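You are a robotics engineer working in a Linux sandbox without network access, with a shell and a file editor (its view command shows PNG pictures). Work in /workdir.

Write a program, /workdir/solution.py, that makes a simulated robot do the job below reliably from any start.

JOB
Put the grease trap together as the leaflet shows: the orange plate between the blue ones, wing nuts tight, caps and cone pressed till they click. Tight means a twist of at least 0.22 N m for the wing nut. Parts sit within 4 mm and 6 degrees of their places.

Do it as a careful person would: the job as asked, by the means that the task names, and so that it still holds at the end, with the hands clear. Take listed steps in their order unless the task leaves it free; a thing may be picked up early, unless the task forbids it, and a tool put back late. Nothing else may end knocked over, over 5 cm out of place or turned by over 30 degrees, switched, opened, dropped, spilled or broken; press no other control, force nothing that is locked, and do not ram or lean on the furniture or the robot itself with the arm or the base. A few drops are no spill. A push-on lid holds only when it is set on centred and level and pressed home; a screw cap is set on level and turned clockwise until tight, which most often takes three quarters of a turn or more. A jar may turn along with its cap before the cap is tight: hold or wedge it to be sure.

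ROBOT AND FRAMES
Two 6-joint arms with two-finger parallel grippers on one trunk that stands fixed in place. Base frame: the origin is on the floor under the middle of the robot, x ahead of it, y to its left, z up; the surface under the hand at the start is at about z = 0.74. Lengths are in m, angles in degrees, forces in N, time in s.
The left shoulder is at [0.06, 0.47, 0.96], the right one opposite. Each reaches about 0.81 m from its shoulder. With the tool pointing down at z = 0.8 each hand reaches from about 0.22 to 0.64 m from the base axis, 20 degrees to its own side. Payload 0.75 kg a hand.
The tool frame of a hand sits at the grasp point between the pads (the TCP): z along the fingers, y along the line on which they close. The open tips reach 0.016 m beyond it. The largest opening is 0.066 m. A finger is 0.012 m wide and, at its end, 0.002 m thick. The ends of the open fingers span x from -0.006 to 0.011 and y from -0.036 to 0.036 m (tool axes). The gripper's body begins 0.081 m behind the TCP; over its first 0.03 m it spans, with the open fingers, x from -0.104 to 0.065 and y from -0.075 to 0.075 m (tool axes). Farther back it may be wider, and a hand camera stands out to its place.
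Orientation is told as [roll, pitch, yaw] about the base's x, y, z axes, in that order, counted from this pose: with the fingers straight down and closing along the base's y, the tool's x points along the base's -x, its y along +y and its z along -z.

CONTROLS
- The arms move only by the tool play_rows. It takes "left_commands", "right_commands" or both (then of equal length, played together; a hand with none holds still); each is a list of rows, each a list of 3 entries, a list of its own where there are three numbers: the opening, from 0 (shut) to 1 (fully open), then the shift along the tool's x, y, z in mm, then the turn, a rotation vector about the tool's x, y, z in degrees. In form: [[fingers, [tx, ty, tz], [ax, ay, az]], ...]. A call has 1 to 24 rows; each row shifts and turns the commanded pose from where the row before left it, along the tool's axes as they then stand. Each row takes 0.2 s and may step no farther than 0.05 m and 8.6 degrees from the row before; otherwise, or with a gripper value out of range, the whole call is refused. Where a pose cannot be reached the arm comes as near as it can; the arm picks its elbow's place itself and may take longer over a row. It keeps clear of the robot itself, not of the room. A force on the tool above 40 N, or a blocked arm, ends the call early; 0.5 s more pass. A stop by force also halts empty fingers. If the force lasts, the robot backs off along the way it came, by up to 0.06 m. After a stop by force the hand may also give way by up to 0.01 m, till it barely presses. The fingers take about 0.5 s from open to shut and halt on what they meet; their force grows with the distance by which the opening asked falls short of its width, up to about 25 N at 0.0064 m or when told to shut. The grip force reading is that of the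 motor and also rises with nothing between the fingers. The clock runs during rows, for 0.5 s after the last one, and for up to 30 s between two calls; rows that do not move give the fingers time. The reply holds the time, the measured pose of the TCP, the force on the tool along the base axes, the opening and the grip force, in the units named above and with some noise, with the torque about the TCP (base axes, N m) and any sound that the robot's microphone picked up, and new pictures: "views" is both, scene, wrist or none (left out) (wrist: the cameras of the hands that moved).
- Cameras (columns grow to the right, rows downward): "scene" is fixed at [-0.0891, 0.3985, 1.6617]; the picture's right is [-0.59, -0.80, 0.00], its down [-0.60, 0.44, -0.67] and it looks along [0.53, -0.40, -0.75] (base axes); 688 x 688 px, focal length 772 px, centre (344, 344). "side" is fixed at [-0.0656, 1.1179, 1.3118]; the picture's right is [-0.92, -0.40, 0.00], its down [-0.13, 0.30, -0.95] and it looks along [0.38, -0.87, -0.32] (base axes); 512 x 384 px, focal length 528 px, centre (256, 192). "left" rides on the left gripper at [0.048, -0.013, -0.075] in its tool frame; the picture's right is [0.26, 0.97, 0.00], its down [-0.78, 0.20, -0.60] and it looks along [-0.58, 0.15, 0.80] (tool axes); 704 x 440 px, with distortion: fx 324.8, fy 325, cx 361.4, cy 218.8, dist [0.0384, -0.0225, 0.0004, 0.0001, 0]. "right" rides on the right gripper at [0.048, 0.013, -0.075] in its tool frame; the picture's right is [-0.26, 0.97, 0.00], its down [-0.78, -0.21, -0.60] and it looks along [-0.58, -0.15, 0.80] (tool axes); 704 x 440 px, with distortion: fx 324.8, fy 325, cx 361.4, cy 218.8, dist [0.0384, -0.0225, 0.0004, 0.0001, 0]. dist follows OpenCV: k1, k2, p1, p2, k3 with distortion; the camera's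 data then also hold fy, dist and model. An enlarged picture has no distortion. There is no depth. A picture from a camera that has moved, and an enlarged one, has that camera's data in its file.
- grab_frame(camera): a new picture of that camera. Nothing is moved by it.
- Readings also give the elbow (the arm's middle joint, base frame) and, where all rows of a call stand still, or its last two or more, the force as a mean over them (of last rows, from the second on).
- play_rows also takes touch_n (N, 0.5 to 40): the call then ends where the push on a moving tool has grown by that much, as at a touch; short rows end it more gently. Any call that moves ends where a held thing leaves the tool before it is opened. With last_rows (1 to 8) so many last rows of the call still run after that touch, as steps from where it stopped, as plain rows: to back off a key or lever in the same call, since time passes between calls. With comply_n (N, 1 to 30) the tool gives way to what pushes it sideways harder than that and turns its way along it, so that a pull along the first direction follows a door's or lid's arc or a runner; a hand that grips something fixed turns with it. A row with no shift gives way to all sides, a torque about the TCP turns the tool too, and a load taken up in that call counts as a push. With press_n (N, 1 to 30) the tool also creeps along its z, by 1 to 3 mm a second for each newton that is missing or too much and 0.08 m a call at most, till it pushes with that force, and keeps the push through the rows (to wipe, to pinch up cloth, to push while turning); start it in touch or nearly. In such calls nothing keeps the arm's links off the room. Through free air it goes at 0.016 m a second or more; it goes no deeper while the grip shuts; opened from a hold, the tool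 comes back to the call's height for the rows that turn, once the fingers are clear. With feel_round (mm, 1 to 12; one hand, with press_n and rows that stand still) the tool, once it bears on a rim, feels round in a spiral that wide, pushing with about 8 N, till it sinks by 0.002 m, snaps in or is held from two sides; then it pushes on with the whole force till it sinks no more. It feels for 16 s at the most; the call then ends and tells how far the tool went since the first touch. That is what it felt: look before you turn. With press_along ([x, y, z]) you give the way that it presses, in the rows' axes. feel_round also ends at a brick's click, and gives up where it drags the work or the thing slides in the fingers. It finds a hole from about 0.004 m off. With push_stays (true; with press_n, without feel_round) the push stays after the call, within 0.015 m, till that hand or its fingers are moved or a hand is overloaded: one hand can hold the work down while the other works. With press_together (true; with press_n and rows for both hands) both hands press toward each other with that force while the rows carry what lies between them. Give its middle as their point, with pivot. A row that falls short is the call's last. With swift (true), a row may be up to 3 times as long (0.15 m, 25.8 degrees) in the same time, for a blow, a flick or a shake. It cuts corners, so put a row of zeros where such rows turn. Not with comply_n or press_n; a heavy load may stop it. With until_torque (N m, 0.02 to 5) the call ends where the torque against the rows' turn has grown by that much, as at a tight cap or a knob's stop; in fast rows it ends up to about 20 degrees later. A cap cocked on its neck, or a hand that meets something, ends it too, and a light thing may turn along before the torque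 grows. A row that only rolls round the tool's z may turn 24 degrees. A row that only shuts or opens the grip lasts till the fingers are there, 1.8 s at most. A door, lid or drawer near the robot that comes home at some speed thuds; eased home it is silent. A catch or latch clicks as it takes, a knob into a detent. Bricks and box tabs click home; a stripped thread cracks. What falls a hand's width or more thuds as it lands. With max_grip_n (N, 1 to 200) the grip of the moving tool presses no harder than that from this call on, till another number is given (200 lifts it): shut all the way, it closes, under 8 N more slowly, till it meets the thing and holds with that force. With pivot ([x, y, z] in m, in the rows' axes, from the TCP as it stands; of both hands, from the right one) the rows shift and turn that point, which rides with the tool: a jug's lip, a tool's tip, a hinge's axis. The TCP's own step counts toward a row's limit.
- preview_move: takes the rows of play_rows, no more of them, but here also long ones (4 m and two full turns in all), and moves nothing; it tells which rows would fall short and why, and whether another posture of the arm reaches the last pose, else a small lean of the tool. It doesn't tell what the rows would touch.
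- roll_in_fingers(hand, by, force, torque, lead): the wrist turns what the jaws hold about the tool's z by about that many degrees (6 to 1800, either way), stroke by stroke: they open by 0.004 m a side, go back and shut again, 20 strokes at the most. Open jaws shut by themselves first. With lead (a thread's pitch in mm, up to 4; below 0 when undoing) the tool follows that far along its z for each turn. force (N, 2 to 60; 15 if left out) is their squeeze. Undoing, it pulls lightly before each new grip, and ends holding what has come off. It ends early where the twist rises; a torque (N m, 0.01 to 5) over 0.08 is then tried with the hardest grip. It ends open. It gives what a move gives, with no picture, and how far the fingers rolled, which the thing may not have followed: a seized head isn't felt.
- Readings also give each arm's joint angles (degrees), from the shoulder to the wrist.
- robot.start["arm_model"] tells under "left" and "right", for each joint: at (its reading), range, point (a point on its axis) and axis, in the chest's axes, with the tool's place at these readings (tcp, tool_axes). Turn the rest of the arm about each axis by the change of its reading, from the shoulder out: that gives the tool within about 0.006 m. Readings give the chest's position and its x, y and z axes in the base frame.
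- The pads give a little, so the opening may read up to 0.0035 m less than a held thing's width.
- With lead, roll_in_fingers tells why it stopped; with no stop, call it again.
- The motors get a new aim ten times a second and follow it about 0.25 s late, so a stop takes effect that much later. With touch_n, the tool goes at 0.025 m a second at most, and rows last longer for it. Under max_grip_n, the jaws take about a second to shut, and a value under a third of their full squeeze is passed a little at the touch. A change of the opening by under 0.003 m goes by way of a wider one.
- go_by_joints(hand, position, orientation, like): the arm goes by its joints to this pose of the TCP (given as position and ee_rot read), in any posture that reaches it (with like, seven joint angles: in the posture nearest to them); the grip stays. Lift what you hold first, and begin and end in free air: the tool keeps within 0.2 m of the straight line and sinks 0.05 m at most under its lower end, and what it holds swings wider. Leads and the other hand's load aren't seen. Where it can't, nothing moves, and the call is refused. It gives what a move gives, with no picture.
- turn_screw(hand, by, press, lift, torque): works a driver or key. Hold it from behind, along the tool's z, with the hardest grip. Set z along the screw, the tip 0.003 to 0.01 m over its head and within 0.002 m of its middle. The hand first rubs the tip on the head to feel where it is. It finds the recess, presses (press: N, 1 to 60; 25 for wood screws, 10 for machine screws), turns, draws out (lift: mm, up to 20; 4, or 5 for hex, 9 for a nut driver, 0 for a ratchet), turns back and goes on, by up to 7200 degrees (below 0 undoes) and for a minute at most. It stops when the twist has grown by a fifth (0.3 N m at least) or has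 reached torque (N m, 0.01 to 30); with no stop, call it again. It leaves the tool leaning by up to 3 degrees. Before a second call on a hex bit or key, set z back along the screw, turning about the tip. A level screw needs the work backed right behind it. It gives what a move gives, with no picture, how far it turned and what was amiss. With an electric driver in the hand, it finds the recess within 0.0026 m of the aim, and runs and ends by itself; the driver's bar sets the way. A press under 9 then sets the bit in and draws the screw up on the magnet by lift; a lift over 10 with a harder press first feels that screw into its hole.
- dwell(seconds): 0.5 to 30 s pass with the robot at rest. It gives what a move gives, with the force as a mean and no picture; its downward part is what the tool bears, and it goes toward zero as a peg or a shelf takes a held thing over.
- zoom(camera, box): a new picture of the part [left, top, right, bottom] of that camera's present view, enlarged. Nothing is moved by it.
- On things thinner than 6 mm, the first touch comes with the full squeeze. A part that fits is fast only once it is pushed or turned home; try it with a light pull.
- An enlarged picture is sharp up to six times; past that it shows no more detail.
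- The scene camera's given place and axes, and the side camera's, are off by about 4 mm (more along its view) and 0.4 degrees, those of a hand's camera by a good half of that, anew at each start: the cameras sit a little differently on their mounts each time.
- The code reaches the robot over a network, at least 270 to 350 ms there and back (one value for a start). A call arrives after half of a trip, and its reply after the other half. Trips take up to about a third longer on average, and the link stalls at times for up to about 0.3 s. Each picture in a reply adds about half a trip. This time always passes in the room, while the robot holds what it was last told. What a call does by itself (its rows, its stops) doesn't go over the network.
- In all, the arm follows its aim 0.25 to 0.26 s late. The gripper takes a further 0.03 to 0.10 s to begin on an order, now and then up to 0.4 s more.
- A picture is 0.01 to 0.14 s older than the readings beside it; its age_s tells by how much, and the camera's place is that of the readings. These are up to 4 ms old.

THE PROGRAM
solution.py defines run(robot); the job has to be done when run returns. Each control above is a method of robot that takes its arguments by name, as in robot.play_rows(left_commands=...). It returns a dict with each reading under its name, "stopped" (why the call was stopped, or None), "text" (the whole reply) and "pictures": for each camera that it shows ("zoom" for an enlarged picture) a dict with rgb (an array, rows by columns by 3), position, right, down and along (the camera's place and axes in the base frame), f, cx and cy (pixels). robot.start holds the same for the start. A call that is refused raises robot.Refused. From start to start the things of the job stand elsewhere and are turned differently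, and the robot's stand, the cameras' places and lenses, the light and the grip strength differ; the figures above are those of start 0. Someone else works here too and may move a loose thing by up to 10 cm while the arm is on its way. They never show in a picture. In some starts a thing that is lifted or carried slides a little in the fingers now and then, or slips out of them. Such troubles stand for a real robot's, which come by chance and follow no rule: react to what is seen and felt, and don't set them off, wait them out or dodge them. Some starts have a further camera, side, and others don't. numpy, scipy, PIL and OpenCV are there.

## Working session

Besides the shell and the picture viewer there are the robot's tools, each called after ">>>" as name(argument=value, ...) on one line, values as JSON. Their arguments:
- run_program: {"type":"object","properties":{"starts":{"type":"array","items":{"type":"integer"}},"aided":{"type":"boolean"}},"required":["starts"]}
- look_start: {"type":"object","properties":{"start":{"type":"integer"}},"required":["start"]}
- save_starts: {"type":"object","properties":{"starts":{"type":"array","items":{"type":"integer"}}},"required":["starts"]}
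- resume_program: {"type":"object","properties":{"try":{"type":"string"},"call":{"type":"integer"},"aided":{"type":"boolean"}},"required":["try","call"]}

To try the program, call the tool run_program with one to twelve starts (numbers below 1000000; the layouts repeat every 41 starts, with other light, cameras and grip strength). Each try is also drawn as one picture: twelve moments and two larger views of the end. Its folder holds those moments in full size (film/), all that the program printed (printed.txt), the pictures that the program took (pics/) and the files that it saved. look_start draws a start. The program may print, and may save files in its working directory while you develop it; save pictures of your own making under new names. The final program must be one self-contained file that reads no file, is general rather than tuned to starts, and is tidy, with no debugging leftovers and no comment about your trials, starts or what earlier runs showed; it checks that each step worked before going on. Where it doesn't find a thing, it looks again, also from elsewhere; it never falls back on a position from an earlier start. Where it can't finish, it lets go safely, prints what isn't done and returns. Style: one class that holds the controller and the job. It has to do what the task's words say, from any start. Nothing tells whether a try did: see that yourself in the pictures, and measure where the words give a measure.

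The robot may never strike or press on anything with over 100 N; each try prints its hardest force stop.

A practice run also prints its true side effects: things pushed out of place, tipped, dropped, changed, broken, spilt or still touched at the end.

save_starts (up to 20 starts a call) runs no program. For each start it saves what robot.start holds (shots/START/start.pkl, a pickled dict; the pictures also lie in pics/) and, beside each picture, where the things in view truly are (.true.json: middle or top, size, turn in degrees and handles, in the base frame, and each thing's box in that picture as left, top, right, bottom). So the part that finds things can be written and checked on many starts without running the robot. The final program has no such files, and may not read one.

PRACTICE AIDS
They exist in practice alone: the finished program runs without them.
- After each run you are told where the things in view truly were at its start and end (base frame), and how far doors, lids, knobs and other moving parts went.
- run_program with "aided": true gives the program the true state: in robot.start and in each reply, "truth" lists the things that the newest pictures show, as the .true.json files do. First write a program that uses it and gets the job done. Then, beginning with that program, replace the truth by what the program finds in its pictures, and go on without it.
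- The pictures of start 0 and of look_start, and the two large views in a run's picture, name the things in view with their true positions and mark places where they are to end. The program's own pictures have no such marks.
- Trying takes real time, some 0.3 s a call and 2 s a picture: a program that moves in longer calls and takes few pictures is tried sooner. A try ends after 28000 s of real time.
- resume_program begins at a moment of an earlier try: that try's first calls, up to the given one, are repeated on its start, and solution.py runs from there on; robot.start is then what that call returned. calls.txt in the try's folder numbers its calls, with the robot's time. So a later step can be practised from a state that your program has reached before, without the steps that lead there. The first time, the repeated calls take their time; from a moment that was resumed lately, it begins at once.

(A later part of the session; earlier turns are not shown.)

```bash
cd /workdir; cat src/0_head.py src/d_parts.py src/b_arm.py; cat dev/devjob.py dev/sol_main.py
```

```text
"""Puts the grease trap together with two soft arms and their cameras."""
import math
import re
from functools import lru_cache
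from itertools import islice, product
from types import SimpleNamespace as Record

import cv2
import numpy as np
from scipy.linalg import block_diag
from scipy.spatial import ConvexHull, cKDTree
from scipy.spatial.transform import Rotation

BENCH = 0.74
NOTHING, STEEL, GREY, WHITE, BLACK, YELLOW, BLUE, ORANGE, GREEN, RED, WOOD, PAPER = range(12)
PAINTS = np.array([(125, 125, 127), (125, 125, 123), (120, 120, 125), (230, 230, 226), (38, 38, 38),
                   (215, 175, 35), (50, 100, 190), (215, 100, 35), (60, 120, 75), (230, 55, 45), (140, 105, 65),
                   (215, 208, 195)], np.float32)


# ---------------------------------------------------------------- the parts (mm, origin under the middle)

SLOTS = {"baffle in": -45, "weir": 5, "baffle out": 55}
RIM, FLOOR, LEDGE, STUD, SOCKET, INLET, LID = 118.2, 9, 43.5, 152, 98, -92.9, 4.8
BEAD = (0, 36, 72, 108, 144, 180)


def tank_mesh():
    spout = [(15 * math.cos(a), 30.7 + 15 * math.sin(a)) for a in np.radians(np.arange(0, 360, 18))]
    solids = [tub([(133.6, 74.3, 3.5, 0), (134.2, 74.9, 4, 0.6), *rounded(134.2, 74.9, 4, RIM - 1.1, 1.3, BEAD),
                   (131.6, 72.3, 1.4, FLOOR)], STEEL),
              lathe([(21, FLOOR), (21, 30.3), (16.5, 30.3), (16.5, FLOOR + 0.3)], WHITE, SOCKET),
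              slab((-114.8, 114.8), (-75, -74), (56.3, 92.4), PAPER), prism(spout, 0, 134, 163, WHITE)]
    for k in (-1, 1):
        solids += [slab((134 * k, 167.8 * k), (-29.8, 29.8), (115.5, RIM), STEEL),
                   lathe([(3.6, RIM), (3.6, 136), (2.6, 137)], STEEL, STUD * k, 12),
                   slab((-131.6, -53.5), (58.2 * k, 72.3 * k), (40, LEDGE), STEEL)]
        solids += [prism([(FLOOR, x + 2.4 * m), (107.4, x + 2.4 * m), (114.2, x + 6 * m), (114.2, x + 8.5 * m),
                          (FLOOR, x + 8.5 * m)], 1, 65.1 * k, 72.3 * k, STEEL) for x in SLOTS.values() for m in (-1, 1)]
    return mesh(*solids)


def lid_mesh():
    return mesh(slab((-168, 168), (-76.8, 76.8), (0, LID), GREEN),
                tub([(35, 8, 2.5, LID), *rounded(35, 8, 2.5, 30, 2.5, (0, 30, 60, 90))], GREEN),
                lathe([(13.2, LID), (13.2, 16.2), (8.5, 16.2), (8.5, LID + 0.1)], GREEN, SOCKET),
                lathe([(21, LID), (21, 20.8), (18, 20.8), (16.5, 19.3), (16.5, LID + 0.1)], GREEN, INLET))


def basket_mesh():
    return mesh(tub([*rounded(35.9, 69, 5.5, 2.5, 2.5, (-90, -60, -30, 0)), *rounded(35.9, 69, 5.5, 57, 1.9, BEAD),
                     (32.1, 65.2, 1.7, 5)], YELLOW), block(33.6, 6.2, (49.3, 67.6), 2, YELLOW))


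def plate_mesh(paint, *panes):
    return mesh(block(6, 21, (85, 105.6), 2, paint), *[slab((-1.5, 1.5), y, z, paint) for y, z in panes])


def nut_mesh():
    wing = [(1, 8.8), (12.7, 20.8), (21.8, 20.5), (23.6, 15.1), (14.4, 7.4)]
    return mesh(lathe([(9.5, 0), (9.5, 14.9), (4.2, 14.9), (4.2, 1)], BLACK, sides=24),
                *[prism([(z, x * k) for z, x in wing], 1, -2.7, 2.7, BLACK) for k in (-1, 1)])


def open_fingers_mesh():
    rings = BLADE.reshape(2, 4, 3)[:, [0, 2, 3, 1]] * 1000 + [0, WIDEST * 500, 0]
    return mesh(loft(rings, BLACK), loft(rings[:, ::-1] * [1, -1, 1], BLACK))


OPEN_FINGERS = open_fingers_mesh()
SHAPES = {
    "tank": tank_mesh(), "lid": lid_mesh(), "basket": basket_mesh(), "nut": nut_mesh(),
    "baffle": plate_mesh(BLUE, ((-70.7, 70.7), (25, 105)), ((-70.7, -56.6), (0, 25)), ((56.6, 70.7), (0, 25))),
    "weir": plate_mesh(ORANGE, ((-70.7, 70.7), (0, 70)), ((-70.7, -56.6), (70, 105)), ((56.6, 70.7), (70, 105)),
                       ((-20, 20), (70, 86))),
    "pipe": mesh(lathe([(14.6, 0), (15.5, 1.4), (15.5, 68.2), (19.6, 68.2), (19.6, 73), (15.5, 73), (15.5, 85.2),
                        (12.5, 85.2), (12.5, 1)], WHITE)),
    "cap": mesh(lathe([(16.2, 12.2), (16.2, 0), (20.4, 0), (20.4, 14.6), (20.13, 15.6), (19.4, 16.33),
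                       (18.4, 16.6)], RED)),
    "vent": mesh(lathe([(14, 11.5), (14, 0), (17.7, 0), (17.7, 16.2), (16.6, 17.7)], BLACK)),
    "cone": mesh(lathe([(14.9, 0), (15.9, 1.5), (15.9, 22), (26, 38), (26, 56), (22.4, 56), (22.4, 39), (12, 22),
                        (12, 1)], GREY)),
    "rack": mesh(slab((-80, 80), (-75, 75), (0, 7.5), WOOD),
                 *[prism([(7.5, x + 2 * m), (47, x + 2 * m), (54.7, x + 5.7 * m), (54.7, x + 8.1 * m),
                          (7.5, x + 8.1 * m)], 1, 52 * k, 74 * k, WOOD)
                   for x in (-55, 0, 55) for m in (-1, 1) for k in (-1, 1)]),
}
RACK_SLOTS = [frame([x, 0, 0.008]) for x in (0.055, 0, -0.055)]


def joined(*bodies):
    return mesh(*[(apply(pose, shape.points), shape.faces, shape.paints) for shape, pose in bodies])
# ---------------------------------------------------------------- the arms

HANDS = ("left", "right")
SIDE = {"left": 1, "right": -1}
OTHER = {"left": "right", "right": "left"}
SHOULDER = {"left": np.array([0.06, 0.47, 0.96]), "right": np.array([0.06, -0.47, 0.96])}
UPPER_ARM, FOREARM, HAND_LENGTH, REACH, WIDEST = np.array([0.06, 0, 0.3]), 0.3, 0.1997, 0.597, 0.066
LIMITS = np.array([(-170, 170), (-100, 68), (4, 172), (-170, 170), (12, 123), (-171, 171)])
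STIFFNESS = np.array([43, 265, 227, 10.4, 37, 10.4])
SLUGGISH, MOST_BIAS = np.array([0, 0, 0, 2.5, 0, 0]), np.array([0.45, 3, 3, 1.2, 1.8, 0.8])
DOWN = np.diag([-1.0, 1, -1])
FLANGE = ry(90)
OFFSET_ERROR, FLEX_ERROR, BASE_ERROR = [1, 1, 1, 2.2, 2.2, 2.2], [0.08, 0.15, 0.6, 0.4], [0.009, 0.006, 0.005]
ARM_ERROR = np.diag(np.r_[np.radians(OFFSET_ERROR), np.radians(FLEX_ERROR), BASE_ERROR])
LOCAL_ERROR = spread(0.0009, 0.28)


def chain(hand, q):
    """The tool's pose at these joint angles (degrees), and a point on and the direction of each axis."""
    waist = rz(q[0])
    upper = waist @ ry(q[1])
    fore = upper @ ry(q[2] - 90)
    wrung = fore @ rx(q[3])
    bent = wrung @ ry(q[4])
    shoulder = SHOULDER[hand]
    elbow = shoulder + upper @ UPPER_ARM
    wrist = elbow + fore[:, 0] * FOREARM
    return Record(tool=frame(wrist + bent[:, 0] * HAND_LENGTH, bent @ rx(q[5]) @ FLANGE), links=(upper, fore, wrung),
                  points=np.array([shoulder, shoulder, elbow, elbow, wrist, wrist]),
                  axes=np.array([waist[:, 2], upper[:, 1], fore[:, 1], fore[:, 0], bent[:, 1], bent[:, 0]]))


def wrist_of(hand, tool):
    return tool[:3, 3] - tool[:3, 2] * HAND_LENGTH - SHOULDER[hand]


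def joints_for(hand, tool):
    """Joint angles with the elbow up; the arm is stretched toward a pose that lies too far."""
    wrist, upper = wrist_of(hand, tool), np.linalg.norm(UPPER_ARM)
    bend = math.acos(np.clip((wrist @ wrist - upper ** 2 - FOREARM ** 2) / (2 * upper * FOREARM), -1, 1))
    crook = math.atan2(UPPER_ARM[0], UPPER_ARM[2])
    lift = (math.atan2(math.hypot(wrist[0], wrist[1]), wrist[2]) - crook
            - math.atan2(FOREARM * math.sin(bend), upper + FOREARM * math.cos(bend)))
    waist, lift, bend = np.degrees([math.atan2(wrist[1], wrist[0]), lift, bend + crook])
    M = (rz(waist) @ ry(lift + bend - 90)).T @ tool[:3, :3] @ FLANGE.T
    return np.r_[waist, lift, bend, np.degrees([math.atan2(M[1, 0], -M[2, 0]), math.acos(np.clip(M[0, 0], -1, 1)),
                                                math.atan2(M[0, 1], M[0, 2])])]


def travel_left(q):
    """How far (degrees) the joint that is nearest to its limit may still go."""
    return np.min(np.minimum(q - LIMITS[:, 0], LIMITS[:, 1] - q))


def jacobian(arm):
    return np.c_[np.cross(arm.axes, arm.tool[:3, 3] - arm.points), arm.axes].T


def weight_torques(arm):
    """Rough torques (N m) that the arm's own weight puts on its joints."""
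    masses = ((8, (arm.points[1] + arm.points[2]) / 2, 2), (7, (arm.points[2] + arm.points[4]) / 2, 3),
              (9, apply(arm.tool, [-0.015, 0, -0.1]), 6))
    return sum(np.sum(arm.axes * np.cross(at - arm.points, [0, 0, -weight]), 1) * (np.arange(6) < carried)
               for weight, at, carried in masses)


def attitude(azimuth, tilt=0.0):
    """Tool axes with the fingers closing level, across `azimuth`, and their tips swung out along it."""
    return rz(azimuth) @ ry(-tilt) @ DOWN


def drawn_in(hand, tool, reach=0.603):
    """The pose, drawn level toward the shoulder if it lies too far."""
    wrist = wrist_of(hand, tool)
    far, most = math.hypot(wrist[0], wrist[1]), math.sqrt(max(reach ** 2 - wrist[2] ** 2, 0.01))
    return shifted(tool, wrist * [1, 1, 0] * min(most / far - 1, 0))


def corners(x, y, z):
    return np.array([(a, b, c) for a in x for b in y for c in z]) / 1000


BLADE = np.vstack([corners((-27.5, 24.4), (7, 33), [-59]), corners((-1.3, 8.7), (0, 0.8), [16.5])])


def finger_pieces(opening):
    """Both fingers as convex pieces in the tool's frame: the blades first, then their roots."""
    knuckle = np.vstack([corners([17.6 + 10 * math.cos(a)], (7, 27), [-48.8 + 10 * math.sin(a)])
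                         for a in np.radians(np.arange(-30, 151, 30))])
    return [(piece + [0, opening / 2, 0]) * [1, k, 1]
            for piece in (BLADE, knuckle, corners((-28, 21.5), (7, 27), (-74, -48))) for k in (1, -1)]


def body_pieces(hand):
    """The gripper's rail, its two camera housings and its motor, in the tool's frame."""
    return [corners((-33, 33), (-75, 75), (-112, -78)), corners((-108, -30), (-26, 26), (-145, -85)),
            corners((28, 68), np.array([-35, 9]) * SIDE[hand], (-108, -66)),
            corners((-32, 32), (-34, 34), (-220, -110))]


def link_pieces(arm):
    """The upper arm and forearm as boxes in the base frame."""
    upper, fore, wrung = arm.links
    return [apply(frame(arm.points[1], upper), corners((-30, 30), (-55, 55), (-90, 330))),
            apply(frame(arm.points[2], upper), corners((-90, 30), (-55, 55), (-32, 32))),
            apply(frame(arm.points[2], fore), corners((-25, 200), (-52, 52), (-30, 30))),
            apply(frame(arm.points[4], wrung), corners((-120, 20), (-36, 36), (-28, 28)))]
from lib import *
KNOWN=('stopped','text','clock','pictures','truth','taken','chest')
class Dev(V.GreaseTrapJob):
    def __init__(s,robot,state=None):
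        s.f=open('log.txt','w',buffering=1); s.n=0; s.npic=0; s.t0=time.time(); s.truth=[]; s.im=None; s.clock=0
        if robot.start.get('clock',0)>0:
            here=np.r_[robot.start['left_position'],robot.start['right_position'],robot.start['left_joint angles'],robot.start['right_joint angles']] if 0 else np.r_[robot.start['left_position'],robot.start['right_position']]
            c=[(json.load(open(f)),f[:-5]+'.pkl') for f in sorted(glob.glob('/workdir/runs/*/cp_*.json'))][::-1]
            state=min(c,key=lambda x:round(np.abs(np.array(x[0]['at'])-here).sum()+abs(x[0]['clock']-robot.start['clock'])*.00002,4))[1]
            s.way,s.hauled,s.plan=None,False,None; print('resuming',state)
        if state:
            s.robot=robot; s.__dict__.update(pickle.load(open(state,'rb'))); s.take_readings(robot.start) if 'left_position' in robot.start else None
        else: super().__init__(robot)
    def say(s,*a): print(f'[{s.n} t{s.clock:.0f} r{time.time()-s.t0:.0f}]',*a,file=s.f)
    def checkpoint(s,tag,**extra):
        s.flush(); s.call('dwell',seconds=.5)
        d={k:v for k,v in s.__dict__.items() if k not in('robot','f','t0','im') and k[0]!='_'}; d.update(extra)
        pickle.dump(d,open(f'cp_{s.n}_t{s.clock:.1f}_{tag.replace(" ","_")}.pkl','wb')); s.say('CHECKPOINT',tag)
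        json.dump(dict(clock=s.clock,at=[float(v) for h in V.HANDS for v in s.arms[h].read[:3,3]]),open(f'cp_{s.n}_t{s.clock:.1f}_{tag.replace(" ","_")}.json','w'))
    def call(s,control,**a):
        s.n+=1
        r=super().call(control,**a); s.clock=r.get('clock',s.clock)
        if r.get('truth') and control in('zoom','grab_frame'): s.truth=r['truth']
        odd={k:v for k,v in r.items() if not k.startswith(('left_','right_','left joints','right joints')+KNOWN) and 'times' not in k}
        odd={k:v for k,v in odd.items() if 'joints allow' not in k and 'stops so far' not in k}
        if odd or r['stopped']: s.say('  !!',control,r['stopped'],odd)
        return r
    def flush(s):
        if s.im is not None:
            cv2.imwrite(s.imname,s.im,[1,88]); s.im=None; v=s._view
            pickle.dump(dict(name=s.imname,png=cv2.imencode('.png',v.rgb)[1],blind=cv2.imencode('.png',v.blind)[1],f=v.f,centre=v.centre,pose=v.pose,layout=s._layout,fits=s._fits),open('views.pkl','ab'))
    def picture(s,camera,points=None):
        s.flush(); s.npic+=1; s.imname=f'v{s.npic:03d}_{camera}.jpg'
        v=super().picture(camera,points); s.im=v.rgb[:,:,::-1].copy()
        e=cv2.morphologyEx(v.blind,cv2.MORPH_GRADIENT,np.ones((2,2),np.uint8))>0; s.im[e]=(255,0,255)
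        s.say('picture',s.imname); s._view=v; s._layout=s.layout(); s._fits={}; return v
    def measure(s,view,camera,name,*doubts):
        tr=np.trace(s.cov); f=super().measure(view,camera,name,*doubts); wide=' WIDE' if np.trace(s.cov)>tr+1e-9 else ''
        if s.im is not None: view.pose=s.pose(camera+' camera'); s._layout=s.layout(); s._fits[name]=f.match
        if f.count>=12:
            t=''
            if name not in V.HANDS:
                P=s.pose(name); sh=V.shape_of(name); c=V.apply(P,(sh.low+sh.high)/2)
                c_=[x for x in s.truth if NAMES.get(x['name'])==name.split()[0]]
                if c_:
                    x=min(c_,key=lambda x:np.linalg.norm(x['centre']-c)); t=f"| est-true {(c-x['centre'])*1000} yaw {V.wrap(V.heading(P)-x['yaw'],180):.0f} lean {V.lean_of(P):.1f}/{x['tilt']}"
                if s.im is not None:
                    view.pose=s.pose(camera+' camera'); draw(view,sh,P,[(V.shape_of(n),p) for n,p in V.without(s.layout(),name).items()],im=s.im,col=(0,255,255) if f.good else (0,0,255))
            s.say(f'   {name:10s} {"ok " if f.good else "BAD"} m{f.match:.2f} n{f.count} s{f.surprise:.0f} step {f.step[:3]*1000} {np.degrees(f.step[3:])}'+wide,t)
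        return f
    def drive(s,paths,**k):
        super().drive(paths,**k)
        for h,p in paths.items():
            d=V.difference(s.tool(h),p[-1]); a=s.arms[h]
            s.say(f' drive {h[0]} {len(p):2d} to {p[-1][:3,3].round(3)} miss {d[:3]*1000} {np.degrees(d[3:]).round(1)} F {a.load[:3]} op {a.opening*1000:.1f}',k if k else '')
    def set_opening(s,o,*hands):
        super().set_opening(o,*hands); s.say(' opening',round(o*1000,1),[round(s.arms[h].opening*1000,1) for h in hands])
    def survey_by_truth(s):
        sys.path.insert(0,'/workdir/tmp'); import lays
        t=[x for x in s.robot.start['truth']]; best=min(range(41),key=lambda st:sum(min(np.linalg.norm(np.subtract(x['centre'],y['centre'])) for y in lays.D[st]) for x in t))
        L=lays.layout(best)
        for n,T in L.items(): s.add(n,T,V.spread([.003,.003,.0003],[.05,.05,1.5]))
        s.lost=set()
        xt,yt=L['tank'][:2,3]; s.bench=np.array([[xt-.29,yt-.70],[xt+.12,yt+.70]])
    def confirm(s,view,camera,name,figure,guess):
        s.say('  confirm',name,camera,guess[:3,3].round(3),round(V.heading(guess)))
        r=super().confirm(view,camera,name,figure,guess); s.say('  ->',r); return r
    def report(s):
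        t=[x for x in s.robot.start.get('truth',[])]+list(s.truth)
        for n,P in s.layout().items():
            sh=V.shape_of(n); c=V.apply(P,sh.middle); c_=[x for x in t if NAMES.get(x['name'])==n.split()[0]]
            x=min(c_,key=lambda x:np.linalg.norm(x['centre']-c)) if c_ else None
            s.say(f'REPORT {n:10s}',P[:3,3].round(3),round(V.heading(P)),'' if x is None else f"est-true {(c-x['centre'])*1000} yaw {V.wrap(V.heading(P)-x['yaw']):.0f}")
        s.say('bench',s.bench.round(3).tolist(),'expected',(s.pose('tank')[:2,3]+np.array([[-.29,-.7],[.075,.7]])).round(3).tolist())
    def set_down(s,p): s.say('SET DOWN',p.name,p.hand,p.goal[:3,3].round(3)); super().set_down(p)
    def press(s,h,f): super().press(h,f); s.say('PRESS',f,'height',round(s.height_of(s.plan)*1000,1),'clicked',s.clicked,s.arms[h].load)
    def tighten(s,n): s.checkpoint('tighten '+n); s.say('TIGHTEN',n); super().tighten(n)
    def play(s,aims,rest=0,**o):
        r=super().play(aims,rest,**o)
        if 'until_torque' in o or rest==3 or (len(aims)==1 and len([*aims.values()][0])>3 and np.isscalar([*aims.values()][0][0])):
            for h in aims: a=s.arms[h]; s.say(f' stroke q6 {a.q[5]:.1f} twist {s.twist_of(h):.2f} T {a.load[3:]} F {a.load[:3]} op {a.opening*1000:.1f} at {s.tool(h)[:3,3]*1000}')
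        return r
    def take(s,p): s.say('TAKE',p.name,p.hand,'tilt',round(180-V.lean_of(p.goal@p.grip)),f'cost {p.cost:.1f}'); super().take(p)
    def haul(s,p): s.checkpoint('haul'); s.say('HAUL',p.way[-1][:3,3]); super().haul(p)
    def insert(s,p): s.say('INSERT',p.name); super().insert(p); s.say('RESTS',round(s.height_of(p)*1000,1))
    def find_bench(s): b=super().find_bench(); s.say('FIND bench',(b-s.pose('tank')[:2,3]).round(3).tolist()); return b
    def find_lost(s): s.say('FIND',s.lost); super().find_lost()
    def advance(s):
        n=(len(s.seated),s.bench is None,s.hauled)
        try: super().advance()
        except V.Setback as e: s.say('SETBACK',e); s.checkpoint('setback'); raise
        if (len(s.seated),s.bench is None,s.hauled)!=n: s.checkpoint([m for m in V.SEATS if m in s.seated][-1] if s.seated else 'hauled' if s.hauled else 'surveyed')
    def recover(s):
        s.say('RECOVER')
        try: super().recover()
        except V.Setback as e: s.say('SETBACK in recover',e); raise
import sys; sys.path.insert(0,'/workdir/dev')
from devjob import *
def run(robot):
    J=Dev(robot)
    try: J.run()
    finally: J.flush()
```

```bash
cd /workdir; cat src/f_plan.py
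```

```text
# ---------------------------------------------------------------- grips and seats (mm)

PAD = np.array([0.0035, 0, 0.01])
TIPS = BLADE[4:]
GRIP_ERROR = spread([0.001, 0.0004, 0.001], [0.7, 2.0, 0.7])
SLIDE, MISFIT = spread([0.003, 0.0005, 0.003], [1, 6, 1]), spread([0.003, 0.003, 0.005], 3)
JOLT, NUDGE = spread([0.002, 0.002, 0], [0, 0, 1]), spread([0.005, 0.005, 0], [0, 0, 4])
SEAT_ERROR = spread([0.0006, 0.0015, 0.0004], [0.3, 0.8, 0.5])
SET_ERROR = spread([0.003, 0.003, 0.00015], [0.1, 0.1, 3])
STROKE_ERROR, HUB_SLIP = spread([0, 0, 0.0006], [0, 0, 2]), spread([0.001, 0.001, 0.002], [0, 0, 20])
GAP_TO_TAKE, GAP_TO_LEAVE, SHALLOW_DROP = 0.007, 0.004, 0.045
TILTS = (0, 10, 20, 28, 35, 42, 49, -10, -20, -28, -35)
ROUND, ALONG_X, ALONG_Y = range(0, 360, 15), (0, 180), (90, 270)
IN_END, OUT_END = -1, 1


def grip_at(tips, azimuth, tilt, back=0):
    """The tool's pose for pads that close on a part's upright axis, or `back` of it, with the tips that low."""
    height = tips + 6.5 * math.cos(math.radians(tilt)) + 5.5 * abs(math.sin(math.radians(tilt)))
    return frame(rz(azimuth) @ [-back, 0, height] / 1000, attitude(azimuth, tilt)) @ frame(-PAD)


def grips(width, tips, azimuths, back=0, cost=0.0, alike=True, deep=0, span=0):
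    """Families of grips, one for each tilt; the part's symmetry makes the members of a family alike.

    The fingers go on by `deep` along their own length, past something as wide as `span`.
    """
    return [Record(width=width / 1000, span=max(span, width) / 1000, cost=cost, shallow=False,
                   grips=[grip_at(tips, a, t, back * np.sign(t)) @ frame([0, 0, deep / 1000]) for a in group])
            for t in TILTS for group in ([azimuths] if alike else [[a] for a in azimuths])]


def pinches(width, height, azimuths, tilts, depth=8, span=0):
    """Families of grips for a part that lies, at this height of its axis and with the tips so deep beyond that."""
    def pinch(azimuth, tilt):
        back = 6.5 * abs(math.sin(math.radians(tilt))) + 5.5 * abs(math.cos(math.radians(tilt))) - depth
        return frame(rz(azimuth) @ [-back * np.sign(tilt), 0, height] / 1000, attitude(azimuth, tilt)) @ frame(-PAD)

    return [Record(width=width / 1000, span=max(span, width) / 1000, cost=1.0, shallow=depth < 0,
                   grips=[pinch(a, sense * t) for a in azimuths]) for t in tilts for sense in (1, -1)]


def squared_up(place, grip):
    """A part's place in the hand once the pads have centred and turned it."""
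    place = twist(np.r_[0, 0, 0, np.cross(place[:3, :3] @ grip[:3, 1], [0, 1, 0])], PAD) @ place
    return shifted(place, [0, -apply(place @ grip, PAD)[1], 0])


def kind(families, spare, rise, entry, gate, home=3, turns=(0,), press=(), clicks=False):
    """A part's grips, those for moving it only, the ways it may be stood and the forces (N) that feel it in.

    It is free `rise` over the bench and `entry` over its seat; `gate` over its seat it begins to engage,
    and under `home` it is in, but for the click if it has one.
    """
    return Record(families=families, spare=spare, turns=turns, press=press, clicks=clicks,
                  rise=rise / 1000, entry=entry / 1000, gate=gate / 1000, home=home / 1000)


def cap_kind(width, entry, gate):
    return kind(grips(width, 3.5, ROUND), pinches(width, 6, ROUND, (90, 132, 138)), 35, entry, gate, 4.5,
                press=(9, 15), clicks=True)


PLATE = kind(grips(12, 88, ALONG_Y) + grips(12, 88, ALONG_Y, 11, 0.4) + grips(12, 94.5, ALONG_Y, 11, 1.0)
             + pinches(42, 96, ALONG_X, (54, 48, 42), -4),
             pinches(42, 96, ALONG_X, (90, 70), -4), 60, 122, 109.3, turns=())
WING_PINCHES = [family for turn in (-15, 0, 15)
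                for family in pinches(41.6, 17, np.add(ALONG_Y, turn), (39, 52, 90), 6.5, 46)]
KINDS = {"baffle": PLATE, "weir": PLATE, "cap": cap_kind(40.8, 50, 12), "vent": cap_kind(35.6, 28, 11.5),
         "basket": kind(grips(12.4, 45, ALONG_X) + grips(12.4, 53, ALONG_X, cost=0.7), [],
                        30, 87, 74.8, turns=range(0, 180, 30)),
         "pipe": kind(grips(35, 63, ROUND, deep=12, span=39.2) + grips(31, 74, ROUND, cost=3.0, span=36),
                      pinches(31, 50, ROUND, (45, 90)) + pinches(31, 16, ROUND, (135,)),
                      30, 122, 21.3, press=(9, 15)),
         "lid": kind(grips(16, 10, ALONG_X, alike=False), [], 30, 32, 18.8, turns=range(0, 360, 30)),
         "nut": kind(grips(19, 2.5, ALONG_X),
                     grips(41.6, 9, ALONG_Y, cost=1.5) + WING_PINCHES + pinches(41.6, 13, ALONG_Y, (128, 140), 6, 46),
                     35, 28, 14, 11.3, range(0, 180, 15), (5,)),
         "cone": kind(grips(51, 31, ROUND, span=52), pinches(52, 46, ROUND, (80,)) + pinches(31.8, 11, ROUND, (128,)),
                      30, 30, 16, 4.5, press=(9, 15), clicks=True)}
NUT_GRIP = grip_at(4.5, 0, 0) @ frame([0.002, 0, 0])
NUT_OPENING, NUT_HOVER, NUT_PITCH, SNUG, TIGHT = 0.044, 0.04, 0.00125, 0.165, 0.5
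PUSHES = (6, 10, 14, 18, 22, 26)


def seat(host, x, z, end, turns=(0,), tilt=55):
    """A part's place on its host, the end of the tank whose hand fits it, and how far that hand may lean."""
    return Record(host=host, end=end, tilt=tilt, places=[frame([x / 1000, 0, z / 1000], rz(turn)) for turn in turns])


SEATS = {"basket": seat("tank", INLET, LEDGE, IN_END),
         "baffle in": seat("tank", SLOTS["baffle in"], FLOOR, IN_END),
         "baffle out": seat("tank", SLOTS["baffle out"], FLOOR, IN_END),
         "weir": seat("tank", SLOTS["weir"], FLOOR, IN_END),
         "pipe": seat("tank", SOCKET, FLOOR, OUT_END),
         "cap": seat("pipe", 0, 73, OUT_END),
         "lid": seat("tank", 0, RIM, OUT_END),
         "nut in": seat("tank", -STUD, RIM + LID, IN_END, range(0, 180, 15), tilt=5),
         "nut out": seat("tank", STUD, RIM + LID, OUT_END, range(0, 180, 15), tilt=5),
         "cone": seat("lid", INLET, LID, OUT_END),
         "vent": seat("lid", SOCKET, LID, OUT_END)}


def kind_of(name):
    return KINDS[sort_of(name)]


def hand_at(end, tank):
    return "left" if tank[1, 0] * end > 0 else "right"


def seats_of(name, layout):
    return [layout[SEATS[name].host] @ place for place in SEATS[name].places]


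def built_up_to(name, layout):
    """The layout with all that precedes this part exactly in its seat; what is there already keeps its heading."""
    layout = dict(layout)
    for earlier in list(SEATS)[:list(SEATS).index(name)]:
        place = seats_of(earlier, layout)[0]
        offset = inv(place) @ layout.get(earlier, place)
        layout[earlier] = place @ frame(axes=rz(heading(offset))) if distance(offset, UPRIGHT) < 0.01 else place
    return layout


def without(layout, *names):
    return {name: pose for name, pose in layout.items() if name not in names}


# ---------------------------------------------------------------- room for the arms

FAR, STAND_FRONT, STAND_TOP, OVER_ALL = 0.03, 0.175, 0.85, 0.99
SURE_COST, MOST_COST = 8.0, 11.0


@lru_cache(None)
def hand_cloud(hand, millimetres):
    """Points on a hand with this opening, and the margin that each is to keep."""
    pieces = finger_pieces(millimetres / 1000) + body_pieces(hand)
    points = np.vstack([surface(piece, ConvexHull(piece).simplices, 0.005 if k < 2 else 0.012)
                        for k, piece in enumerate(pieces)])
    return points, np.clip(0.0027 - 0.04 * points[:, 2], 0.002, 0.008)


def gap_to(layout, points, margins, gap=FAR):
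    """By how much points clear the things, beyond their margins."""
    margins = np.broadcast_to(margins, len(points))
    low, high = points.min(0) - FAR, points.max(0) + FAR
    for name, pose in layout.items():
        shape = shape_of(name)
        if np.linalg.norm(pose[:3, 3] - np.clip(pose[:3, 3], low, high)) > math.hypot(shape.radius, shape.high[2]):
            continue
        local = apply(inv(pose), points)
        near = np.flatnonzero(np.abs(local - np.clip(local, shape.low, shape.high)).max(1) - margins < gap)
        if len(near):
            gap = min(gap, np.min(shape.tree.query(local[near], distance_upper_bound=FAR)[0] - margins[near]))
    return gap


def clearance(layout, hand, tool, opening, load=()):
    """The gap that a hand, its forearm and the points that it carries leave to the bench, stand and things."""
    points, margins = hand_cloud(hand, round(opening * 1000))
    points, margins = apply(tool, np.vstack([points, *load])), np.r_[margins, [0.002] * sum(map(len, load))]
    gap = min(FAR, np.min(points[:, 2] - BENCH - margins) + 0.008,
              np.min(np.maximum(points[:, 0] - STAND_FRONT, points[:, 2] - STAND_TOP) - margins))
    if np.min(points[:, 2] - BENCH - margins) < -0.0005:
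        return -FAR
    arm = chain(hand, joints_for(hand, tool))
    forearm = np.linspace(arm.points[2], arm.points[4], 16) - [0, 0, 0.04]
    return gap_to(layout, forearm, 0.0, gap_to(layout, points, margins, gap))


def strain(hand, tool):
    """How awkward a pose is for the arm; infinite where it can't take it."""
    reach = np.linalg.norm(wrist_of(hand, tool))
    if reach > REACH or tool[2, 2] > -0.55:
        return math.inf
    q = joints_for(hand, tool)
    slack = travel_left(q)
    if slack < 0:
        return math.inf
    return ((max(reach - 0.55, 0) / 0.04) ** 2 + (max(15 - slack, 0) / 15) ** 2 + (q[3] / 70) ** 2
            + 0.3 * (q[5] / 100) ** 2 + (max(35 - q[4], 0) / 20) ** 2 + 3 * (1 + tool[2, 2]))


def crowding(gap):
    return 1.5 * max(1 - gap / 0.008, 0) ** 2 if gap > 0 else math.inf


def wide_for(width):
    return min(width + 2 * GAP_TO_TAKE, WIDEST)


def best_grip(layout, hand, poses, grips, opening, rise, limit):
    """The best way to have a part at one of these poses in one of these grips, if it costs under the limit."""
    best, options = None, []
    for pose in poses:
        for grip in grips:
            tool = pose @ grip
            cost = strain(hand, lifted(tool, rise))
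            if cost < limit:
                options.append(Record(cost=max(cost, strain(hand, tool)), tool=tool, grip=grip))
    for option in sorted(options, key=lambda o: o.cost):
        if option.cost >= limit:
            break
        cost = option.cost + crowding(clearance(layout, hand, option.tool, opening))
        if cost < limit and all(clearance(layout, hand, drawn_in(hand, lifted(option.tool, up)), opening) > 0
                                for up in (0.036, 0.018, 0.055, 0.075, 0.009, 0.027)):
            best, limit, option.cost = option, cost, cost
    return best


def plan_transfer(layout, name, hand, goals, seated=False, enough=0.5):
    """One grip in which the hand can both take the part and set it down at one of the goals, or None.

    The search ends at a plan that costs less than `enough`.
    """
    part, rest, best, limit = kind_of(name), without(layout, name), None, MOST_COST
    for family in part.families if seated else part.families + part.spare:
        if best and best.cost < enough:
            break
        if seated and -family.grips[0][2, 2] < math.cos(math.radians(SEATS[name].tilt)):
            continue
        if family.shallow and lean_of(layout[name]) < 30:
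            continue
        wide = wide_for(family.span)
        take = best_grip(rest, hand, [layout[name]], family.grips, wide, part.rise, limit - family.cost)
        drop = SHALLOW_DROP if seated and family.shallow else 0.0
        put = take and best_grip(rest, hand, [lifted(goal, drop) for goal in goals], family.grips,
                                 family.span + 2 * GAP_TO_LEAVE, part.entry - drop if seated else part.rise,
                                 limit - family.cost - take.cost)
        if put and clearance({name: layout[name]}, hand, take.tool, wide) > 0:
            limit = family.cost + take.cost + put.cost
            best = Record(name=name, hand=hand, grip=take.grip, family=family, cost=limit, failures=0, drop=drop,
                          origin=layout[name], goal=lifted(put.tool @ inv(take.grip), -drop), place=None)
    return best


def hands_for(name, tank):
    """Both hands, first the one that is meant to fit the part."""
    hand = hand_at(SEATS[name].end, tank)
    return hand, OTHER[hand]


def plan_fitting(layout, name, enough=0.5):
    """The way to fit a part from where it lies; the other hand comes in where the first one has to strain."""
    best = None
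    for hand in hands_for(name, layout["tank"]):
        if best is None or best.cost > max(enough, SURE_COST / 2):
            plan = plan_transfer(layout, name, hand, seats_of(name, layout), True, enough)
            best = plan if plan and (best is None or plan.cost < best.cost - 1) else best
    if best:
        best.place = inv(layout[SEATS[name].host]) @ best.goal
    return best


def can_fit(layout, name):
    """Whether the part can be fitted from where it lies, once its turn has come."""
    plan = plan_fitting(built_up_to(name, layout), name, SURE_COST)
    return plan is not None and plan.cost < SURE_COST


def can_take(layout, name, hand):
    return plan_transfer(layout, name, hand, [lifted(layout[name], 0.001)], enough=MOST_COST) is not None


def stretch(hand, A, B):
    """Poses from A to B by the joints, with the tool's lean going evenly from the one to the other."""
    qa, qb, poses = joints_for(hand, A), joints_for(hand, B), []
    count = int(max(distance(A, B) / 0.02, np.abs(qb - qa).max() / 4, abs(qb[0] - qa[0]) / 2.5)) + 1
    for share in np.arange(1, count + 1) / count:
        arm = chain(hand, qa + share * (qb - qa))
        up = arm.tool[:3, :3] @ (A[2, :3] + share * (B[2, :3] - A[2, :3]))
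        poses.append(twist(np.r_[0, 0, 0, np.cross(up / np.linalg.norm(up), [0, 0, 1])], arm.points[4]) @ arm.tool)
    q = np.array([qa] + [joints_for(hand, pose) for pose in poses])
    if np.abs(np.diff(q, axis=0)).max() > 9 or min(map(travel_left, q[1:-1]), default=0) < -2:
        return [chain(hand, qa + (qb - qa) * (k + 1) / count).tool for k in range(count)]
    return poses


def ascent(hand, pose, gap_at):
    """Poses that rise from this one as far as the arm can, edging away from what comes near."""
    poses = [pose]
    while poses[-1][2, 3] < 1.14:
        steps = [drawn_in(hand, shifted(poses[-1], [*aside, 0.015]), REACH)
                 for aside in product((0, -0.006, 0.006), repeat=2)]
        step = steps[0] if gap_at(steps[0]) > min(gap_at(poses[-1]) + 0.002, 0.018) else max(steps, key=gap_at)
        if travel_left(joints_for(hand, step)) < -3:
            break
        poses.append(step)
    return poses


def inset(area, spots):
    """How far spots lie inside an area."""
    return np.minimum(spots[..., :2] - area[0], area[1] - spots[..., :2]).min(-1)


def plan_route(layout, hand, start, goal, opening, load, lowest, bench):
    """Legs of poses that lead from start to goal, as low as leaves room and with a load over the bench, or None."""
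    def gap_at(pose):
        return clearance(layout, hand, pose, opening, load)

    def roomy(pose, room):
        if load and room:
            if inset(bench, pose[:3, 3]) < min(4 * room, *(inset(bench, end[:3, 3]) - 0.01 for end, _ in ends)):
                return False
        return gap_at(pose) >= min(room, *(gap - 0.003 + 0.15 * distance(pose, end) for end, gap in ends))

    ends = [(pose, gap_at(pose)) for pose in (start, goal)]
    ascents = [ascent(hand, pose, gap_at) for pose in (start, goal)]
    for room, reaches in ((0.018, (1, 0.54, 0.49, 0.44) if load else (1, 0.5)), (0.008, (1, 0.42)), (0, (1,))):
        for height, reach in product(np.arange(max(min(start[2, 3], goal[2, 3]), lowest), 1.16, 0.03), reaches):
            up, down = ([poses[0]] + [pose for pose in poses[1:] if pose[2, 3] < height + 0.005] for poses in ascents)
            stops = [up[-1], drawn_in(hand, up[-1], reach), drawn_in(hand, down[-1], reach), down[-1]]
            across = [[A, *stretch(hand, A, B)] for A, B in zip(stops, stops[1:]) if not np.allclose(A, B)]
            legs = [up, *across, down[::-1]]
            poses = [pose for leg in legs for pose in leg[1:]]
            if all(travel_left(joints_for(hand, pose)) > -5 for pose in stops[1:3]) and \
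                    all(roomy(pose, room) for pose in poses[::3] + poses[1::3] + poses[2::3]):
                return [leg for leg in legs if len(leg) > 1]
    return None


def out_of_view(hand, view):
    """A pose high at the arm's own side in which it hides least of the bench."""
    bench = np.mgrid[0.3:0.75:0.02, -0.7:0.6:0.02, 0.77:0.8].reshape(3, -1).T
    column, row = np.rint(project(view, bench)).astype(int).T
    shown = (column >= 0) & (row >= 0) & (column < view.size[0]) & (row < view.size[1])
    weight = np.exp(-0.5 * (bench[shown, 1] / 0.35) ** 2)

    def hidden(tool):
        trial = Record(**vars(view) | {"blind": np.zeros_like(view.blind)})
        blot(trial, [apply(tool, piece) for piece in finger_pieces(WIDEST) + body_pieces(hand)]
             + link_pieces(chain(hand, joints_for(hand, tool))), 3)
        return trial.blind[row[shown], column[shown]] @ weight + 3 * abs(joints_for(hand, tool)[0]) / 90

    poses = [frame(SHOULDER[hand] + rz(turn) @ [reach, 0, up], attitude(turn))
             for turn in SIDE[hand] * np.arange(20, 131, 15) for reach in (0.2, 0.27, 0.34) for up in (0.0, 0.06)]
    return min((pose for pose in poses if abs(pose[1, 3]) < 0.75 and strain(hand, pose) < 3), key=hidden)


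# ---------------------------------------------------------------- bringing the work within reach

STATION, WALL = np.array([0.385, 0.02]), 0.0026
RACKED, NUTS = ("baffle in", "baffle out", "weir"), ("nut in", "nut out")


def plan_hold(layout, hand, way):
    """A pinch on the tank's near wall that the hand can keep all along the way, on its own half."""
    end, near = SIDE[hand] * np.sign(way[0][1, 0]), -np.sign(way[0][0, 1])
    holds = [shifted(grip_at(103, azimuth, tilt), [end * x, near * 0.0736, 0])
             for x in (0.08, 0.088, 0.096) for azimuth in ALONG_X for tilt in (*TILTS, 54)]
    options = [(max(strain(hand, lifted(pose @ grip, 0.025)) for pose in way[::len(way) - 1]), grip) for grip in holds
               if np.min(apply(grip, hand_cloud(hand, 17)[0])[:, 0] * end) > 0.012]
    best, limit = None, 8.0
    for cost, grip in sorted(options, key=lambda o: o[0]):
        if cost < limit:
            cost += crowding(min(clearance(layout | {"tank": pose}, hand, pose @ grip, wide_for(WALL)) for pose in way))
        if cost < limit:
            best, limit = grip, cost
    return best


def tank_way(start, station, lag):
    """Evenly spaced poses from start to station; the greater the lag, the later the tank goes sideways."""
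    shares = np.linspace(0, 1, 60)
    poses = [shifted(blend(start, station, s), [0, (s ** lag - s) * (station[1, 3] - start[1, 3]), 0]) for s in shares]
    run = np.cumsum([0] + [distance(A, B) + 1e-6 for A, B in zip(poses, poses[1:])])
    return [poses[k] for k in np.searchsorted(run, np.linspace(0, run[-1], 9))]


def plan_haul(layout, bench):
    """A way for the tank to where both arms can do their share, the pinches for it and the room that it takes."""
    start, tank = layout["tank"], SHAPES["tank"].cloud
    fixed = {name: pose for name, pose in layout.items() if name in ("rack", "lid", *RACKED)}
    for room, edge in ((0.014, 0.08), (0.008, 0.065), (0.0, 0.05)):
        spots = area_grid(np.array([[max(bench[0, 0] + edge, 0.29), -0.085], [0.47, 0.12]]), 0.015)
        for at in sorted(spots, key=lambda at: np.linalg.norm((at[:2] - STATION) * [1, 1.5])):
            station = frame(at, rz(90 * np.sign(start[1, 0])))
            if gap_to(fixed, apply(station, tank), room) < 0:
                continue
            if not all(can_fit(fixed | {"tank": station}, name) for name in RACKED if name in fixed):
                continue
            for way in (tank_way(start, station, lag) for lag in (1, 2, 4, 10, 0.4)):
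                swept = np.vstack([apply(pose, tank) for pose in way[2:]])
                holds = gap_to(fixed, swept, room) >= 0 and {hand: plan_hold(fixed, hand, way[::2]) for hand in HANDS}
                if holds and all(hold is not None for hold in holds.values()):
                    hands = [apply(pose @ holds[hand], hand_cloud(hand, 17)[0][::3]) for hand in HANDS for pose in way]
                    shade = apply(station, tank * [1, 1, 0] + [0, 0, 0.015])
                    return Record(way=way, holds=holds, swept=np.vstack([swept, shade, *hands]))
    return None


def free_spots(layout, name, bench, keep_off, wish, rest=UPRIGHT):
    """Lists of poses on the bench that leave a part room, spot by spot, the most wished for first."""
    cloud, turns = apply(rest, shape_of(name).cloud), kind_of(name).turns if rest is UPRIGHT else range(0, 360, 30)
    if not turns:
        return
    points = np.vstack([apply(pose, shape_of(other).cloud) for other, pose in without(layout, name).items()] + keep_off)
    taken = cKDTree(points[points[:, 2] < BENCH + 0.125, :2])
    spots = area_grid(bench, 0.02)[:, :2]
    spots = spots[taken.query(spots)[0] > 0.04]
    outline = np.vstack([cloud[ConvexHull(cloud[:, :2]).vertices[::2]], cloud[::len(cloud) // 25 + 1]])
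    room = np.zeros((len(spots), len(turns)))
    for k, turn in enumerate(turns):
        covered = spots[:, None] + (outline @ rz(turn).T)[:, :2]
        inside = ((covered > bench[0] + 0.02) & (covered < bench[1] - 0.02)).all((1, 2))
        room[inside, k] = np.minimum(taken.query(covered[inside], distance_upper_bound=0.09)[0].min(1), 0.09)
    cost = wish(spots) + 2 * (1 - room.max(1) / 0.09) ** 2 + 2 * np.maximum(1 - inset(bench, spots) / 0.12, 0) ** 2
    chosen = []
    for k in np.argsort(cost):
        if room[k].max() > 0.025 and all(np.linalg.norm(spots[k] - at) > 0.035 for at in chosen):
            chosen.append(spots[k])
            yield [frame([*spots[k], BENCH], rz(turn)) @ rest for turn, own in zip(turns, room[k])
                   if own > max(0.025, room[k].max() - 0.02)]


def handy_for(hand, *poses):
    """A wish for spots within easy reach of a hand and near to these poses."""
    def wish(spots):
        reach = np.linalg.norm(spots - SHOULDER[hand][:2], axis=1)
        way = sum(np.linalg.norm(spots - pose[:2, 3], axis=1) for pose in poses)
        return (np.maximum(np.abs(reach - 0.42) - 0.09, 0) / 0.06) ** 2 + 2 * way

    return wish


def between_hands(spots):
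    return 15 * np.max([np.linalg.norm(spots - SHOULDER[hand][:2], axis=1) for hand in HANDS], 0)


def plan_staging(layout, name, bench, later, keep_off, anywhere=False):
    """The next move that brings a part to a spot from which it can be fitted in the `later` layout.

    Failing that, it goes to where the other hand can take it over; one that lies is laid so that it can be
    righted. One that may go `anywhere` is at least got out of the way.
    """
    hands = hands_for(name, later["tank"])
    movers = [hand for hand in hands if can_take(layout, name, hand)]
    both = layout | {"tank later": later["tank"]}
    handy = {hand: handy_for(hand, layout[name], later["tank"]) for hand in hands}

    def moves(mover, wish, things=both, keep_off=keep_off):
        spots = islice(free_spots(things, name, bench, keep_off, wish), 12)
        return filter(None, (plan_transfer(layout, name, mover, goals) for goals in spots))

    def serves(plan):
        after = later | {name: plan.goal}
        near = [n for n in SEATS
                if n in after and distance(after[n], plan.goal) < 0.2 and after[n][2, 3] < BENCH + 0.01]
        return all(can_fit(after, n) or (n != name and not can_fit(later, n)) for n in near)

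    def can_right(hand, goal):
        stands = [frame([*goal[:2, 3], BENCH], rz(turn)) for turn in kind_of(name).turns]
        if not stands:
            return can_fit(later | {name: goal}, name)
        return plan_transfer(layout | {name: goal}, name, hand, stands, enough=MOST_COST) is not None

    def options():
        for hand, mover in product(hands, movers):
            yield from filter(serves, moves(mover, handy[hand]))
        if movers == [hands[1]]:
            yield from (plan for plan in moves(hands[1], between_hands, layout, [])
                        if can_take(layout | {name: plan.goal}, name, hands[0]))
        for hand, wish in (*handy.items(), (hands[0], between_hands)) if lean_of(layout[name]) > 30 else ():
            spots = islice(free_spots(both, name, bench, keep_off, wish, tumbled(name)[0]), 8)
            for goals, mover in product(spots, movers):
                plans = filter(None, (plan_transfer(layout, name, mover, [goal], enough=3) for goal in goals))
                yield from (plan for plan in sorted(plans, key=lambda plan: plan.cost) if can_right(hand, plan.goal))
        for hand, mover in product(hands, movers) if anywhere else ():
            yield from (plan for plan in moves(mover, handy[hand])
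                        if can_take(later | {name: plan.goal}, name, mover))

    return next(options(), None)
```

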